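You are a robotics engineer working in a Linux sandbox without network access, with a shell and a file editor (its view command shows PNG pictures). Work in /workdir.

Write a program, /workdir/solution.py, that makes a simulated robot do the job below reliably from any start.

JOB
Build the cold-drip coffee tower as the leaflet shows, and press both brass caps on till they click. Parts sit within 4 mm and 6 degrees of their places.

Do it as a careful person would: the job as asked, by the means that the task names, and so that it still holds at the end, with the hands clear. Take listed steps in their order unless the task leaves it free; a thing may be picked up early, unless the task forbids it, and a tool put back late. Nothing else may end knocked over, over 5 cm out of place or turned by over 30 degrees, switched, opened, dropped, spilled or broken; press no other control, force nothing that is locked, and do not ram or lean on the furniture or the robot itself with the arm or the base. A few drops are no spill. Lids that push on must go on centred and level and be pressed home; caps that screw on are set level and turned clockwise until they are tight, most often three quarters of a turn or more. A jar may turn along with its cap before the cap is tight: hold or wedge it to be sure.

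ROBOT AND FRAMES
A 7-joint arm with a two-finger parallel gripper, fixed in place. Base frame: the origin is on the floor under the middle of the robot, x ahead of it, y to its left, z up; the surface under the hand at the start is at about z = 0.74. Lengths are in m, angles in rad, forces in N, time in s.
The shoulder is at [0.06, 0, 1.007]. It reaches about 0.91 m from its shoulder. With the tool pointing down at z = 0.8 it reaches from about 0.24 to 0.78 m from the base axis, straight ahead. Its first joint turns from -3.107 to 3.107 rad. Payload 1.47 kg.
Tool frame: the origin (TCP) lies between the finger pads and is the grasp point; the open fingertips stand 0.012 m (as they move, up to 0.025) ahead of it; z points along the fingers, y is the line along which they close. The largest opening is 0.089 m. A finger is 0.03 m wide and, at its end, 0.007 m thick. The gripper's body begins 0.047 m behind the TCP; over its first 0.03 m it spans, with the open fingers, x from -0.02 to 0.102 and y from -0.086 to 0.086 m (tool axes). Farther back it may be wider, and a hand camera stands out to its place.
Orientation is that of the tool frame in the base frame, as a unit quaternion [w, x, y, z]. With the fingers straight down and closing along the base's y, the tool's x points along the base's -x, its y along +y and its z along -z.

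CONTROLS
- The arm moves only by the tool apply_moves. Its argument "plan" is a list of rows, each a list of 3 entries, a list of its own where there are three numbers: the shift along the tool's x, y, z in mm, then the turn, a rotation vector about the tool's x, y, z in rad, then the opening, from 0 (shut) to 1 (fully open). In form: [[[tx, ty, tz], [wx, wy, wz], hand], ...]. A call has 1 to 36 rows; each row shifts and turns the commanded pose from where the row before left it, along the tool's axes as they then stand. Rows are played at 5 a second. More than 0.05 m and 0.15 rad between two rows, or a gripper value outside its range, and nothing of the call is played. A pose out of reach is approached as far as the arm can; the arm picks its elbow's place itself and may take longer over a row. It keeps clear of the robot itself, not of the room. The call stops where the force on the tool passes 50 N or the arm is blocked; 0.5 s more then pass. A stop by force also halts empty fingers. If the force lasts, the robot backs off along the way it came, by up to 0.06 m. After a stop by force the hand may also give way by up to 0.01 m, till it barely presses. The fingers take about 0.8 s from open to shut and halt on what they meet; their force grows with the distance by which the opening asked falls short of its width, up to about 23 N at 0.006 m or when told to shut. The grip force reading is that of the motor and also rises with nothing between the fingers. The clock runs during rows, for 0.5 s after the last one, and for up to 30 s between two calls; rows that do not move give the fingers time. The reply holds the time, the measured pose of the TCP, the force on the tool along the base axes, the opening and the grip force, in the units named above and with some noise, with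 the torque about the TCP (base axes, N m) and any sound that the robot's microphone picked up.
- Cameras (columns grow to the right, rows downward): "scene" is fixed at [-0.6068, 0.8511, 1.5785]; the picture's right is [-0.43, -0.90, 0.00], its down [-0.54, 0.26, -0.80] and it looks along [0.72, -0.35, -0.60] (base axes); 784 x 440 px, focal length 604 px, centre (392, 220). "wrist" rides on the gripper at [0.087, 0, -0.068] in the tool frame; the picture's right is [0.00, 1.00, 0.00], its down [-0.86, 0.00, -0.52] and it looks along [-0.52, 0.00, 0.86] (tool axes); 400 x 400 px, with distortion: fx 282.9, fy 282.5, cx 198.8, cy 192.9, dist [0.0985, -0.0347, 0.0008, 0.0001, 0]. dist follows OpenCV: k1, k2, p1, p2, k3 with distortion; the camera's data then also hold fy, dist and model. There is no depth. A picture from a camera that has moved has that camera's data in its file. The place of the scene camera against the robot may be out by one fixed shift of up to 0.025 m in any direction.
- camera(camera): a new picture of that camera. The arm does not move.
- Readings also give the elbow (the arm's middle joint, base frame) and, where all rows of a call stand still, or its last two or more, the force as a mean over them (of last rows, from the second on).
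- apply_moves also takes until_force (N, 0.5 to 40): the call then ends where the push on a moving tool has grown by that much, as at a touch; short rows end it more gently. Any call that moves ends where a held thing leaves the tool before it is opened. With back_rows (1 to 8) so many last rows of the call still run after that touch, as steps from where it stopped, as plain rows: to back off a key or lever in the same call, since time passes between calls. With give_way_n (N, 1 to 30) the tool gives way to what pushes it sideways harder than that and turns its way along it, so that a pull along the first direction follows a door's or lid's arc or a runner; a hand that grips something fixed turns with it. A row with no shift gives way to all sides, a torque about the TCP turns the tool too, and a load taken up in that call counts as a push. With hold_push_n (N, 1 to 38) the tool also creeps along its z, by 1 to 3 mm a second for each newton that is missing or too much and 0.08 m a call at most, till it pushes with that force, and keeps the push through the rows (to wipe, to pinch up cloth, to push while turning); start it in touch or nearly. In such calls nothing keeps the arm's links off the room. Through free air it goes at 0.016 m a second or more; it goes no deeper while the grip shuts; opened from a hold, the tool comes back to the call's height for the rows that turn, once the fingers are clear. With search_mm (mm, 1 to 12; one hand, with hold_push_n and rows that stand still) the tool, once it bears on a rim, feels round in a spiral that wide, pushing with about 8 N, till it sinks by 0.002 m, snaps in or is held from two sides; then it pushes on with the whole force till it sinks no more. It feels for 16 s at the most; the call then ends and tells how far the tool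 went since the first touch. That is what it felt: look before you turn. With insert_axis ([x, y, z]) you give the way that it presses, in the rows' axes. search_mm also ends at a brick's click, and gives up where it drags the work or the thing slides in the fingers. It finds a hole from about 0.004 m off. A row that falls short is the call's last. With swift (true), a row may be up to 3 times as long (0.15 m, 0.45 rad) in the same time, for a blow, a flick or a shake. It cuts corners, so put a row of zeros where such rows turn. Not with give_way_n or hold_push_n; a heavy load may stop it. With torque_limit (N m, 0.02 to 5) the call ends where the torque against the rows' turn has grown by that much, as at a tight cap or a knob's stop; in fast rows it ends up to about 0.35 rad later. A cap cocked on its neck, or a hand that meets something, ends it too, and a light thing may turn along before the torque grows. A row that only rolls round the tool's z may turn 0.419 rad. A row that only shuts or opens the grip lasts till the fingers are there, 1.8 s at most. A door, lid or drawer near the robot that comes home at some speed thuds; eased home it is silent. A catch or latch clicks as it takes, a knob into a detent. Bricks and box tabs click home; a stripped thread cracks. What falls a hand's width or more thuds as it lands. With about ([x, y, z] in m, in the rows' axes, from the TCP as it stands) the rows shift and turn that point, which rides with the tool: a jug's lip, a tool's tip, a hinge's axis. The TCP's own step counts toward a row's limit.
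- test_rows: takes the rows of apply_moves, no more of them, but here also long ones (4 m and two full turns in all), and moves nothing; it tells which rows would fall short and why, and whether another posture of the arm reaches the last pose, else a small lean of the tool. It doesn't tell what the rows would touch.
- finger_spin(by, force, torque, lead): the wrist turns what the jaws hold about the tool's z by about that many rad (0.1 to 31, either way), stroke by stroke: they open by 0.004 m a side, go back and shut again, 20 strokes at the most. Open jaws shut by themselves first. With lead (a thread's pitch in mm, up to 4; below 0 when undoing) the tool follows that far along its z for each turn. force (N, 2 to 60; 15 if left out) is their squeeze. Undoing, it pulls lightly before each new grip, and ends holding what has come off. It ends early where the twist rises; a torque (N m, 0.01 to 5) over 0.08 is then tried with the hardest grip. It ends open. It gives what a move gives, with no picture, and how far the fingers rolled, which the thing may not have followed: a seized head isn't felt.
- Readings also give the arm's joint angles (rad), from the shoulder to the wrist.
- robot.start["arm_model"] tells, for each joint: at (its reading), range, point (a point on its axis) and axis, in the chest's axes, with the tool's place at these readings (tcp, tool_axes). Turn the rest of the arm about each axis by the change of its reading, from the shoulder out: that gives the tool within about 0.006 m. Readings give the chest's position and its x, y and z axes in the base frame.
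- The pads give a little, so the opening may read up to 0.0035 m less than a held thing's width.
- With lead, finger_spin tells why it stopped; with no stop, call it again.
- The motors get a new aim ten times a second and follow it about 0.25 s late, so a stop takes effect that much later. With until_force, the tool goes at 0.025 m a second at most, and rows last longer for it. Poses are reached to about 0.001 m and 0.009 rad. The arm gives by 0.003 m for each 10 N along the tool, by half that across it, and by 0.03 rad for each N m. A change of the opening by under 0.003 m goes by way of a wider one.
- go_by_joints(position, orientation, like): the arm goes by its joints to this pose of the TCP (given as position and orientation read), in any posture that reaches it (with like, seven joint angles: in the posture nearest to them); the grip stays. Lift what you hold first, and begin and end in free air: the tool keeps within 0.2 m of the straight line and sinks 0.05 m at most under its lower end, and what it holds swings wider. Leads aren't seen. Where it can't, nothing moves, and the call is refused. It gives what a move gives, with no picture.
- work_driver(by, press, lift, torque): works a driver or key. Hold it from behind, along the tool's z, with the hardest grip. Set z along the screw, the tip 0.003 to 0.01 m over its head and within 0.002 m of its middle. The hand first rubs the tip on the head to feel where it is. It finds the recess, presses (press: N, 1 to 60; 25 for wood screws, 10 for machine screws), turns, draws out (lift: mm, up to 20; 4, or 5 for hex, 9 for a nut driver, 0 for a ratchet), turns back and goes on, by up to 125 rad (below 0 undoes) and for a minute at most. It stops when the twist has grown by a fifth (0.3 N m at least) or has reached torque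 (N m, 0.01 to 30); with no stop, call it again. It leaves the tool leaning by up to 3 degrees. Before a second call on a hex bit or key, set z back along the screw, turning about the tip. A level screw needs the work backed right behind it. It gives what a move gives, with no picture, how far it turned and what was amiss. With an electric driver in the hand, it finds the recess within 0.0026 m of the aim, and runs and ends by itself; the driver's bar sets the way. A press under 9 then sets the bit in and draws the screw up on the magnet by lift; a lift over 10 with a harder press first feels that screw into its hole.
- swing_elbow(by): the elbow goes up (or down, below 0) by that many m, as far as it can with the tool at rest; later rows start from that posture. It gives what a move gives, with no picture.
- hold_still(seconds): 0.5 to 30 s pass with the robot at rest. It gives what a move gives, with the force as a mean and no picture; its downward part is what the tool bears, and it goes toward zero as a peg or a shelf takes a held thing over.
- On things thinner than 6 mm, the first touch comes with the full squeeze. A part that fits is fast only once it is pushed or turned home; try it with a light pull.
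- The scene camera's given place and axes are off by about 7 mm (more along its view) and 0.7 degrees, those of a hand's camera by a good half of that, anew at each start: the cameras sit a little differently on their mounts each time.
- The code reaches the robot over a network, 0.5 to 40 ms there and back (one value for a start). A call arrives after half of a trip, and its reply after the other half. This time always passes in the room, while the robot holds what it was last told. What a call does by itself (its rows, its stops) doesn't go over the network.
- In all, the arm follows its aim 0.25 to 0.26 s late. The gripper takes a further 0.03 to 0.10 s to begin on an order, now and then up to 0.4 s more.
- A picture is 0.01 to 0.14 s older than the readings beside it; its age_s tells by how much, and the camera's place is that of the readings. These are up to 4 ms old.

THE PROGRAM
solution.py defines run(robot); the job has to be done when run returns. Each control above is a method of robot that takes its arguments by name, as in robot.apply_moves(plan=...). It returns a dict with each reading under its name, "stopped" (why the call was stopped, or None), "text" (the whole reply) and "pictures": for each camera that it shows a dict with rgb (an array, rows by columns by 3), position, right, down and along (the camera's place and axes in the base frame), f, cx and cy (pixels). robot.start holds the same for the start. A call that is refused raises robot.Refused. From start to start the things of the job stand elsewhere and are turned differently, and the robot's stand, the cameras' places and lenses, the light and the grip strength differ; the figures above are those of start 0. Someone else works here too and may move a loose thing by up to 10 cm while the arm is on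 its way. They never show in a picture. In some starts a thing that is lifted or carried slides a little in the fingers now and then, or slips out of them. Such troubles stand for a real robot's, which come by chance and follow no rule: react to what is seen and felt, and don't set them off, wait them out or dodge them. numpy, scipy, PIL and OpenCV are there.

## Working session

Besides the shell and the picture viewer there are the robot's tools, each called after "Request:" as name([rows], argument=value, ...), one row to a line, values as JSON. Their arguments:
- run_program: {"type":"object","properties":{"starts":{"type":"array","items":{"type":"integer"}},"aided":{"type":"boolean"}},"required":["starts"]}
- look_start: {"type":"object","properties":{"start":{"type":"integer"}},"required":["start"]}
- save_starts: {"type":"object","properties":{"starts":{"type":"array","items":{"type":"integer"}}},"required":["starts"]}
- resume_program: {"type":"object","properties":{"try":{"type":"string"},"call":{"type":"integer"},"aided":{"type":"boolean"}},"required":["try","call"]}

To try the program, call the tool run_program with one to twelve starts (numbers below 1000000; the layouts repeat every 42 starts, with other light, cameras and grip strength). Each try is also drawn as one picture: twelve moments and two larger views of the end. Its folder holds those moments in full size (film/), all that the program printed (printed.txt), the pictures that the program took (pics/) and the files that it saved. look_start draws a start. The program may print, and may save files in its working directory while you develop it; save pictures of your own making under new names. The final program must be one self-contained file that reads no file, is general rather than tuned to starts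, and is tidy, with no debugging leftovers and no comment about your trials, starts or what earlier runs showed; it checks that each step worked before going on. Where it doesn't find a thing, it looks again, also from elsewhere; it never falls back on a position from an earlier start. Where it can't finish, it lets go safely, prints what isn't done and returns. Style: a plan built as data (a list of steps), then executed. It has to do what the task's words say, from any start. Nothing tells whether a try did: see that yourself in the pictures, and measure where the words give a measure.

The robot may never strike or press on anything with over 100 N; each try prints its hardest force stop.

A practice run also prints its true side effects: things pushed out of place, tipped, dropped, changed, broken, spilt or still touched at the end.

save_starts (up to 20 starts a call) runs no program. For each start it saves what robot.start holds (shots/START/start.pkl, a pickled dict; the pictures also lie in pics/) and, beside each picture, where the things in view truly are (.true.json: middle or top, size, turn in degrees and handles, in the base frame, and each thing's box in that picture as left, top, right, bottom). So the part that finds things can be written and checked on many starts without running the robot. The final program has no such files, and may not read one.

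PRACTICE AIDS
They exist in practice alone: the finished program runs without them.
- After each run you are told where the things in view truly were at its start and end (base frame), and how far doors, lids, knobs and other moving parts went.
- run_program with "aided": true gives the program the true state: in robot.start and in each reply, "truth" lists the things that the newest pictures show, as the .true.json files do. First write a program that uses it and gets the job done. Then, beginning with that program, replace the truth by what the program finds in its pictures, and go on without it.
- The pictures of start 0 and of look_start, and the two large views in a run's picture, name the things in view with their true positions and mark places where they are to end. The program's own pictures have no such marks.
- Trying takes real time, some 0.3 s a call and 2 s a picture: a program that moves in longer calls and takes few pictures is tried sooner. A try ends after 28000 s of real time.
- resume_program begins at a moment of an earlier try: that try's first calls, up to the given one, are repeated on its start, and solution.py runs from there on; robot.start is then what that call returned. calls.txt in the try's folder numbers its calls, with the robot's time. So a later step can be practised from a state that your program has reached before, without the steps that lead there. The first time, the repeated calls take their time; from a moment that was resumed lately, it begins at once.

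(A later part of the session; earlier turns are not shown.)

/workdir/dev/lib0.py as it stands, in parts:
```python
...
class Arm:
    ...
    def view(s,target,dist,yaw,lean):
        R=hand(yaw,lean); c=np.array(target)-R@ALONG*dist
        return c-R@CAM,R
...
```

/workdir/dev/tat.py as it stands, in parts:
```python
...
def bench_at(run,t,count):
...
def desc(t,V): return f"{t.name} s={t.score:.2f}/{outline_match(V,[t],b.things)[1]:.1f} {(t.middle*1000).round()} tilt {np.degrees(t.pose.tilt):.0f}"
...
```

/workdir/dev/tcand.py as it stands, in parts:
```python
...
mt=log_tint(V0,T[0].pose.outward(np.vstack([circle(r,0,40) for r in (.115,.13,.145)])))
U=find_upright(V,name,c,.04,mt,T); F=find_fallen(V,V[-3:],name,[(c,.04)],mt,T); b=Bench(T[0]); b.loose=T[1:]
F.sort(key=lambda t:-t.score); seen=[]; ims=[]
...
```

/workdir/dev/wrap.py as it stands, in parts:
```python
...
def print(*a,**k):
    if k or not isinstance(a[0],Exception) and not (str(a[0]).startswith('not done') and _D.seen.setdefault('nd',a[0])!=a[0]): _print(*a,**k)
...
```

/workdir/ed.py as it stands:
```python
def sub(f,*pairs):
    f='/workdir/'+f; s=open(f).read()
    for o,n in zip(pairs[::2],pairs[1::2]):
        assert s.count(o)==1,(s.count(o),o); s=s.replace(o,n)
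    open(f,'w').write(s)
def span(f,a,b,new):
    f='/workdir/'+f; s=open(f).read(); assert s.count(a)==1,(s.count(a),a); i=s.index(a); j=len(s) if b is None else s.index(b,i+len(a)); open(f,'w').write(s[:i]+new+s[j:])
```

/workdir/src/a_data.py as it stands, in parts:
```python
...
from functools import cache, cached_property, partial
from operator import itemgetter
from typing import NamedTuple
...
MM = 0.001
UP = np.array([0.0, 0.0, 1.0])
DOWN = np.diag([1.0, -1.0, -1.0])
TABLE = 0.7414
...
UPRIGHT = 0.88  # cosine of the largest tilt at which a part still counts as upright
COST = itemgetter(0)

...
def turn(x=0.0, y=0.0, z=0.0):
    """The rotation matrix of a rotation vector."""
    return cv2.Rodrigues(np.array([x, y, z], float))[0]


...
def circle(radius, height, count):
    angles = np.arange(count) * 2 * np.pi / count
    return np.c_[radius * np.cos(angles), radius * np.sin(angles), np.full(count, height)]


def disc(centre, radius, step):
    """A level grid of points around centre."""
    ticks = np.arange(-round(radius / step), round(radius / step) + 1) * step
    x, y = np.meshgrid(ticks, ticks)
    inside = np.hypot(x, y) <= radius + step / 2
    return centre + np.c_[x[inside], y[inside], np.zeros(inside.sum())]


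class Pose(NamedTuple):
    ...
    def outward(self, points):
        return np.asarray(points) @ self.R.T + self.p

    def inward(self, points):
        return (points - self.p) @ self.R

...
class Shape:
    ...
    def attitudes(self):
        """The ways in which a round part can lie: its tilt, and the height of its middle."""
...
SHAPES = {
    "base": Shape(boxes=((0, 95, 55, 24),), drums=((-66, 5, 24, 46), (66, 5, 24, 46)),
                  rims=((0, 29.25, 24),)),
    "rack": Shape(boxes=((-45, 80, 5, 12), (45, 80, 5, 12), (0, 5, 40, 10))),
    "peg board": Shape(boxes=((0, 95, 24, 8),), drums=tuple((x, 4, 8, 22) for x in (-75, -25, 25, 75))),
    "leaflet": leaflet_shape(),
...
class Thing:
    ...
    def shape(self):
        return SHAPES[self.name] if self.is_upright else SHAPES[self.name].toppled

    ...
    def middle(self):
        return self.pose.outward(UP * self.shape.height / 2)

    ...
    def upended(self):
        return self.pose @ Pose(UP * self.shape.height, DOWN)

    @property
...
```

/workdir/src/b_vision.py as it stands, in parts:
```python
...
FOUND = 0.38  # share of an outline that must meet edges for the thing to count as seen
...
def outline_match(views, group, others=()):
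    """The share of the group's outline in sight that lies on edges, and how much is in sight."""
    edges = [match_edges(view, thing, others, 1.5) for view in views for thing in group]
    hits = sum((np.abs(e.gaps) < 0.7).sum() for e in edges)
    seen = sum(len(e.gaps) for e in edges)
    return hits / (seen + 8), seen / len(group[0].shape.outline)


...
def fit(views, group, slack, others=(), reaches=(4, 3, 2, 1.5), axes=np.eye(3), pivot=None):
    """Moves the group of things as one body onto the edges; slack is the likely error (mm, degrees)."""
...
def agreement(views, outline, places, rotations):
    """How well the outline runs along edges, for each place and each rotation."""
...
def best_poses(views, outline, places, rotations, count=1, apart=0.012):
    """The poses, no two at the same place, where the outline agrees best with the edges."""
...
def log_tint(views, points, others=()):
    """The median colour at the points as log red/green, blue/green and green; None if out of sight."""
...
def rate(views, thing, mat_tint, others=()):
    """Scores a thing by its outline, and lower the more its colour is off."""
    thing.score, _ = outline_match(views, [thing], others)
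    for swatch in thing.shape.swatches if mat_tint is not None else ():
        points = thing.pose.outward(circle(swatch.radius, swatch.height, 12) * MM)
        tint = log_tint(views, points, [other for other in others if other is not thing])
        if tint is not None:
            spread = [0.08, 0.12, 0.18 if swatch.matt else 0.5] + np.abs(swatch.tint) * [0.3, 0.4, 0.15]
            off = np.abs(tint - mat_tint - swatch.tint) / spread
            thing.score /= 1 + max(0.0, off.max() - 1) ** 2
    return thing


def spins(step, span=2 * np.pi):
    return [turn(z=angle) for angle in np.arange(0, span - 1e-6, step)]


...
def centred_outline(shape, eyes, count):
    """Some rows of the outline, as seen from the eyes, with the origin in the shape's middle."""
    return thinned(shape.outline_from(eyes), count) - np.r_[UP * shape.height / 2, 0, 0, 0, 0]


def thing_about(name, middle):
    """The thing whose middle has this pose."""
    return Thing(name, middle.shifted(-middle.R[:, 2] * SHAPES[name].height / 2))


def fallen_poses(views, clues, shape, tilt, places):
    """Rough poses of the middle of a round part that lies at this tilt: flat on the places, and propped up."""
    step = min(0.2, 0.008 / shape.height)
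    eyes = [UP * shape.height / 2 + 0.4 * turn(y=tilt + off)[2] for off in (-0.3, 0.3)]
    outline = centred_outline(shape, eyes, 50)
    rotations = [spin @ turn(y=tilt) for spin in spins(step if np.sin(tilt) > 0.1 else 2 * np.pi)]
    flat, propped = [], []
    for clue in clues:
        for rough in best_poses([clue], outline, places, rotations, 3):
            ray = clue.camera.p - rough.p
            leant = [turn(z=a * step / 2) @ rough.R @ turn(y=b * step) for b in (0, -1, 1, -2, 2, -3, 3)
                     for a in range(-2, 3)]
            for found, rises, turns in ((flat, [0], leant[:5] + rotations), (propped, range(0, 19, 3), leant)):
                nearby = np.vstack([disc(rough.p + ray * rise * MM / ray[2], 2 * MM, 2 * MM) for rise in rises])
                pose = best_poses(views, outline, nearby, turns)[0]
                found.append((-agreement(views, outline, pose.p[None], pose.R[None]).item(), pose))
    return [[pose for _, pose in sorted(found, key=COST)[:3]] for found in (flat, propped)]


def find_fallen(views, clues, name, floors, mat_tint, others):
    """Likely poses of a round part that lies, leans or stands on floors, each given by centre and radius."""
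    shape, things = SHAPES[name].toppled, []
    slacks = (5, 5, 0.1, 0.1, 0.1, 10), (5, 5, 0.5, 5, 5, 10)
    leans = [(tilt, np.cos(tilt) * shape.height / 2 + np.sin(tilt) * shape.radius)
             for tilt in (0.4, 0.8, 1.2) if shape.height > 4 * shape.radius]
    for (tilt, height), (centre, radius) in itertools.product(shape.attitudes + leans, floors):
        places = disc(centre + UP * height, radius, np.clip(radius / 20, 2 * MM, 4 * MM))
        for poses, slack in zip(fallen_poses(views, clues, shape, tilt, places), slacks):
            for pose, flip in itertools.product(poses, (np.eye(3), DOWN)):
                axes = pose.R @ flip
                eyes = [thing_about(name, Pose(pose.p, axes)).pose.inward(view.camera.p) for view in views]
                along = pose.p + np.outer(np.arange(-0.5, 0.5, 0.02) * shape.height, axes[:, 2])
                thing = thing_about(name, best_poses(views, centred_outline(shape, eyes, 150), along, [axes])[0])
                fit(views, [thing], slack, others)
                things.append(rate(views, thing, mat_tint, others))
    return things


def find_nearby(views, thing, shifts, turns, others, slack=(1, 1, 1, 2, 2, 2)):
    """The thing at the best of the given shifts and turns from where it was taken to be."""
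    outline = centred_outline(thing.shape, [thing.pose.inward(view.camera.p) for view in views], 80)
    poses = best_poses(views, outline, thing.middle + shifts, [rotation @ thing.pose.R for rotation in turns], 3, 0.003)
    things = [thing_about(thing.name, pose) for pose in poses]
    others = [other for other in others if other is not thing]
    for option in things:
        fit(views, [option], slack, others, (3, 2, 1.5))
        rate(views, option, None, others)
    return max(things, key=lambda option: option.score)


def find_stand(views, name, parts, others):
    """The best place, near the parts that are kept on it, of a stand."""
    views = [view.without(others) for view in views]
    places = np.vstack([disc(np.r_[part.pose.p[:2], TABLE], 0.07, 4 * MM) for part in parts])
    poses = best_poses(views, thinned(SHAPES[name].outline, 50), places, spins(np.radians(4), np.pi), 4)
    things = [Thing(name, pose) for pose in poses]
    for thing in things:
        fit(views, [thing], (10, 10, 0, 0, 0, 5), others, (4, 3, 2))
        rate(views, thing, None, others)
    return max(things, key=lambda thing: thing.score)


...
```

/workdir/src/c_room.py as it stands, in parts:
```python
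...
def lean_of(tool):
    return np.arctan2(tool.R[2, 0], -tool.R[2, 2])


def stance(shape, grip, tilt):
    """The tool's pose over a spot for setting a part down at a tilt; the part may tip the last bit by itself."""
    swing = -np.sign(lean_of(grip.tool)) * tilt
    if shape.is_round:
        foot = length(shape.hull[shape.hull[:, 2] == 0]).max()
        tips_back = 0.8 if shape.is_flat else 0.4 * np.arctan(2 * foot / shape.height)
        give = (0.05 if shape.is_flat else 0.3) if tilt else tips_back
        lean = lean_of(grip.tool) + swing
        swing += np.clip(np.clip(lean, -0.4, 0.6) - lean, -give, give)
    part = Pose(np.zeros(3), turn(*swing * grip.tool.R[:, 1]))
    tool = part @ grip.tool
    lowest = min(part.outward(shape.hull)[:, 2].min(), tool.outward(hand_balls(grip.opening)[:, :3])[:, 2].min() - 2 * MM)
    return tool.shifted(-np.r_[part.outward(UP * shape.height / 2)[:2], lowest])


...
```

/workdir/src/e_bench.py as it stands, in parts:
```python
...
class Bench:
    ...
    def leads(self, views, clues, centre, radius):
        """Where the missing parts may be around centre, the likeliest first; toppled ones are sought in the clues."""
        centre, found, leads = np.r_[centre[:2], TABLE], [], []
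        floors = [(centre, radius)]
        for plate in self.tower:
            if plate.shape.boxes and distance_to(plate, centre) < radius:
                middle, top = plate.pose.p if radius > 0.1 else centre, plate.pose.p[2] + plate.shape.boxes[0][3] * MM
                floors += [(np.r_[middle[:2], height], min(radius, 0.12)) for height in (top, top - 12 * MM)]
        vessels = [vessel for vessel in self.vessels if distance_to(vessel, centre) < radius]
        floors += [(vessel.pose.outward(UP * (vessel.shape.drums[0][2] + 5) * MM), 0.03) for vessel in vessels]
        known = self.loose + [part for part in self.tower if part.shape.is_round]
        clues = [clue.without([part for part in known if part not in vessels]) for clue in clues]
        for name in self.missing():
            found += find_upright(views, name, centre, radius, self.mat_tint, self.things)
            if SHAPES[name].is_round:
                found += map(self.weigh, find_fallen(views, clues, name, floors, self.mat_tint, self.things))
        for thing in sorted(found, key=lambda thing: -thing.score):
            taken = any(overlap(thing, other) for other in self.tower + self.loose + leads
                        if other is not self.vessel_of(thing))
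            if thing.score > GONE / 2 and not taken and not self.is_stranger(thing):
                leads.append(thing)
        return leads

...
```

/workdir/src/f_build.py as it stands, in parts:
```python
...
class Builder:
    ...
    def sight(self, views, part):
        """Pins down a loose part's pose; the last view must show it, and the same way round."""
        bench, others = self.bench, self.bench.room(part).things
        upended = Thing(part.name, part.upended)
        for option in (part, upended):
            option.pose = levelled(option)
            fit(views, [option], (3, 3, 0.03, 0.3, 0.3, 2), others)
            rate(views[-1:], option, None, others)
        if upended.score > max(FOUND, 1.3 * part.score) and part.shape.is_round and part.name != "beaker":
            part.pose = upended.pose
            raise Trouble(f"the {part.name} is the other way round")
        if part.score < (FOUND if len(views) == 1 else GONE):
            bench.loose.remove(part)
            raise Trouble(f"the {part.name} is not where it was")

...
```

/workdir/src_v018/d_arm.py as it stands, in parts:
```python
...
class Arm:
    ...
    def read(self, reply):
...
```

```bash
cd /workdir && export OMP_NUM_THREADS=1 OPENBLAS_NUM_THREADS=1 && python - <<'E'
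from ed import *
sub('src/c_room.py','swing = -np.sign(lean_of(grip.tool)) * tilt','swing = -np.copysign(tilt, lean_of(grip.tool))')
sub('src/a_data.py','''        return self.pose @ Pose(UP * self.shape.height, DOWN)
''','''        """The pose, end for end, that looks most like a round part's own."""
        _, _, low, high = self.shape.drums[0]
        stands = abs(self.pose.R[2, 2]) > UPRIGHT
        return self.pose @ Pose(UP * (self.shape.height if stands else (low + high) * MM), DOWN)
''')
sub('src/f_build.py','''        upended = Thing(part.name, part.upended)
        for option in (part, upended):
''','''        has_two_ends = part.shape.is_round and part.name != "beaker"
        options = [part, Thing(part.name, part.upended)] if has_two_ends else [part]
        for option in options:
''','''        if upended.score > max(FOUND, 1.3 * part.score) and part.shape.is_round and part.name != "beaker":
            part.pose = upended.pose
''','''        if options[-1].score > max(FOUND, 1.3 * part.score):
            part.pose = options[-1].pose
''')
sub('src/b_vision.py','''    """Scores a thing by its outline, and lower the more its colour is off."""
    thing.score, _ = outline_match(views, [thing], others)
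''','''    """Scores a thing by its outline; lower if little of it is in sight, and the more its colour is off."""
    thing.score, in_sight = outline_match(views, [thing], others)
    if mat_tint is None:
        return thing
    thing.score *= min(1, in_sight / 1.3)
''','for swatch in thing.shape.swatches if mat_tint is not None else ():','for swatch in thing.shape.swatches:')
E
python - <<'E'
import sys; sys.argv=['x']
exec(open('dev/tat.py').read())
b,V,A=bench_at('018_start1018',860,3); sh=SHAPES['brass cap'].toppled
tilt,h=sh.attitudes[1]; fl,pr=fallen_poses(V,V,sh,tilt,disc(np.array([.338,.291,TABLE+h]),.04,.002))
for p in fl+pr: print(p.p*1000,np.degrees(np.arctan2(p.R[1,2],p.R[0,2])),np.degrees(p.tilt))
eyes = [UP * sh.height / 2 + 0.4 * turn(y=tilt + off)[2] for off in (-0.3, 0.3)]
o=centred_outline(sh,eyes,50); R=np.array([s@turn(y=tilt) for s in spins(.2)])
print(agreement(V,o,disc(np.array([.3493,.2878,.7524]),.002,.0005),R).max(0), agreement(V,o,disc(np.array([.338,.291,TABLE+h]),.04,.002),R).max(0))
for t in sorted(find_fallen(V,V,'brass cap',[(np.array([.338,.291,TABLE]),.04)],b.mat_tint,b.things),key=lambda t:-outline_match(V,[t])[0])[:8]: print(desc(t,V),outline_match(V,[t])[0],np.degrees(np.arctan2(t.pose.R[1,2],t.pose.R[0,2])),log_tint(V,t.pose.outward(circle(5,8,12)*MM))-b.mat_tint)
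E
```

```text
[348.  285.  752.4] 80.21409131831525 90.0
[348.  291.  752.4] -107.89857014243778 90.0
[348.  291.  752.4] -107.89857014243778 90.0
[347.36 287.97 755.4 ] 85.94366926962348 55.6225322921506
[348.  287.  752.4] 80.21409131831525 55.6225322921506
[348.17 291.11 755.4 ] -96.4394142398213 124.3774677078494
[0.14 0.12 0.11 0.12 0.17 0.22 0.28 0.3  0.29 0.24 0.18 0.14 0.11 0.13 0.15 0.17 0.17 0.17 0.16 0.21 0.26 0.28 0.29 0.27 0.25 0.22 0.18 0.11 0.09 0.11 0.14 0.14] [0.2  0.23 0.24 0.26 0.26 0.25 0.29 0.3  0.29 0.24 0.18 0.14 0.12 0.14 0.15 0.17 0.18 0.2  0.21 0.2  0.27 0.28 0.29 0.27 0.26 0.22 0.18 0.12 0.13 0.15 0.16 0.19]
brass cap s=0.46/2.5 [348. 288. 756.] tilt 3 0.4634146341463415 -165.4631638781638 [ 0.2  -0.96 -0.41]
brass cap s=0.45/2.0 [348. 288. 752.] tilt 169 0.4482758620689655 -53.11558709100368 [ 0.2  -0.93 -0.4 ]
brass cap s=0.44/2.5 [348. 288. 756.] tilt 3 0.44390243902439025 -169.2567804446812 [ 0.19 -0.96 -0.41]
brass cap s=0.44/2.0 [348. 288. 752.] tilt 169 0.43722943722943725 -61.80037313233362 [ 0.2  -0.92 -0.35]
brass cap s=0.43/2.5 [348. 288. 756.] tilt 3 0.43414634146341463 177.5322723729754 [ 0.2  -0.97 -0.42]
brass cap s=0.43/2.5 [348. 289. 756.] tilt 13 0.43414634146341463 120.0854640044277 [ 0.21 -0.96 -0.39]
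brass cap s=0.43/2.5 [348. 288. 756.] tilt 3 0.43414634146341463 169.29840584177052 [ 0.19 -0.96 -0.42]
brass cap s=0.43/2.5 [348. 288. 756.] tilt 3 0.43414634146341463 169.30869905206157 [ 0.19 -0.95 -0.42]
```

```bash
cd /workdir && export OMP_NUM_THREADS=1 OPENBLAS_NUM_THREADS=1 && python - <<'E'
from ed import *
sub('src/b_vision.py','''def fallen_poses(''','''def lying(tilt, step):
    """The rotations, a step apart, of a round part that lies at this tilt."""
    return [spin @ turn(y=tilt) for spin in spins(step if np.sin(tilt) > 0.1 else 2 * np.pi)]


def fallen_poses(''','''    outline = centred_outline(shape, eyes, 50)
    rotations = [spin @ turn(y=tilt) for spin in spins(step if np.sin(tilt) > 0.1 else 2 * np.pi)]
''','''    outline, rotations = centred_outline(shape, eyes, 50), lying(tilt, step)
''')
span('src/b_vision.py','def find_fallen(','def find_nearby(','''def find_fallen(views, clues, name, centre, radius, mat_tint, others):
    """Likely poses of a round part that lies, leans or stands on the level of centre, and around it."""
    shape, things = SHAPES[name].toppled, []
    flat, propped = (5, 5, 0.1, 0.1, 0.1, 10), (5, 5, 0.5, 5, 5, 10)

    def consider(middle, slack):
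        thing = thing_about(name, middle)
        fit(views, [thing], slack, others)
        things.append(rate(views, thing, mat_tint, others))

    leans = [(tilt, np.cos(tilt) * shape.height / 2 + np.sin(tilt) * shape.radius)
             for tilt in (0.4, 0.8, 1.2) if shape.height > 4 * shape.radius]
    for tilt, height in shape.attitudes + leans:
        places = disc(centre + UP * height, radius, np.clip(radius / 20, 2 * MM, 4 * MM))
        for poses, slack in zip(fallen_poses(views, clues, shape, tilt, places), (flat, propped)):
            for pose, flip in itertools.product(poses, (np.eye(3), DOWN)):
                axes = pose.R @ flip
                eyes = [thing_about(name, Pose(pose.p, axes)).pose.inward(view.camera.p) for view in views]
                along = pose.p + np.outer(np.arange(-0.5, 0.5, 0.02) * shape.height, axes[:, 2])
                consider(best_poses(views, centred_outline(shape, eyes, 150), along, [axes])[0], slack)
    spot = np.r_[max(things, key=SCORE).middle[:2], centre[2]]
    for tilt, height in shape.attitudes:
        for axes in lying(tilt, 0.4):
            consider(Pose(spot + UP * height, axes), flat)
    return things


''')
import re
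for f in ('b_vision','e_bench'):
    s=open(f'src/{f}.py').read(); s=s.replace('key=lambda thing: thing.score','key=SCORE').replace('key=lambda option: option.score','key=SCORE').replace('key=lambda thing: -thing.score','key=SCORE, reverse=True'); open(f'src/{f}.py','w').write(s)
sub('src/a_data.py','COST = itemgetter(0)','COST, SCORE = itemgetter(0), attrgetter("score")','from operator import itemgetter','from operator import attrgetter, itemgetter')
sub('src/e_bench.py','''            if SHAPES[name].is_round:
                found += map(self.weigh, find_fallen(views, clues, name, floors, self.mat_tint, self.things))
''','''            for floor in floors if SHAPES[name].is_round else ():
                found += map(self.weigh, find_fallen(views, clues, name, *floor, self.mat_tint, self.things))
''')
E
python dev/tat.py  '018_start1017:470:3:439,391:dark post' '018_start1021:745:3:428,264:brass cap' > /tmp/a.txt 2>&1 & python dev/tat.py '018_start1018:640:3:325,420:brass cap' '018_start1018:860:3:338,291:brass cap' '018_start1018:907:3:338,291:brass cap' '018_start1018:905:4:338,291:brass cap' '018_start1018:1700:3:23,515:flask lid' '018_start1018:2046:3:359,224:flask lid'; wait; cat /tmp/a.txt; sed -i 's/name,\[(c,.04)\],mt/name,c,.04,mt/' dev/tcand.py; awk '$1>=2046 && $1<=2110' runs/018_start1018/log.txt | grep " look " | cut -c1-20
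```

```text
018_start1018:640:3:325,420:brass cap 27 | brass cap s=0.28/1.4 [334. 493. 881.] tilt 96 | brass cap s=0.22/0.6 [299. 417. 783.] tilt 97
   vessel None take inf None hindrance None
018_start1018:860:3:338,291:brass cap 4 | brass cap s=0.51/1.9 [349. 288. 752.] tilt 90
   vessel None take 0.9 -0.21 hindrance None
018_start1018:907:3:338,291:brass cap 4 | brass cap s=0.59/1.9 [349. 288. 752.] tilt 90
   vessel None take 0.9 -0.21 hindrance None
018_start1018:905:4:338,291:brass cap 6 | brass cap s=0.60/2.7 [349. 288. 752.] tilt 90
   vessel None take 0.9 -0.21 hindrance None
018_start1018:1700:3:23,515:flask lid 6 | flask lid s=0.57/2.1 [ 23. 516. 755.] tilt 176
   vessel None take 9.9 -0.56 hindrance None
018_start1018:2046:3:359,224:flask lid 6 | flask lid s=0.54/1.9 [357. 218. 766.] tilt 35
   vessel None take 0.6 -0.11 hindrance None
018_start1017:470:3:439,391:dark post 12 | dark post s=0.80/2.6 [439. 390. 821.] tilt 19 | dark post s=0.20/2.2 [460. 366. 809.] tilt 1
   vessel water flask take 0.2 -0.13 hindrance water flask
   pour 6.359468590551539 (np.float64(-0.9440328233096128), np.float64(1.2575222039230618)) 34
018_start1021:745:3:428,264:brass cap 7 | brass cap s=0.53/2.5 [428. 265. 769.] tilt 0
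   vessel water flask take inf None hindrance water flask
   pour 4.4506005036306115 (np.float64(-0.9413066717649198), np.float64(1.2575222039230618)) 32
2051.8 #787 look loo
2055.5 #789 look loo
2059.3 #791 look loo
2093.0 #793 look pic
2097.3 #796 look pic
```

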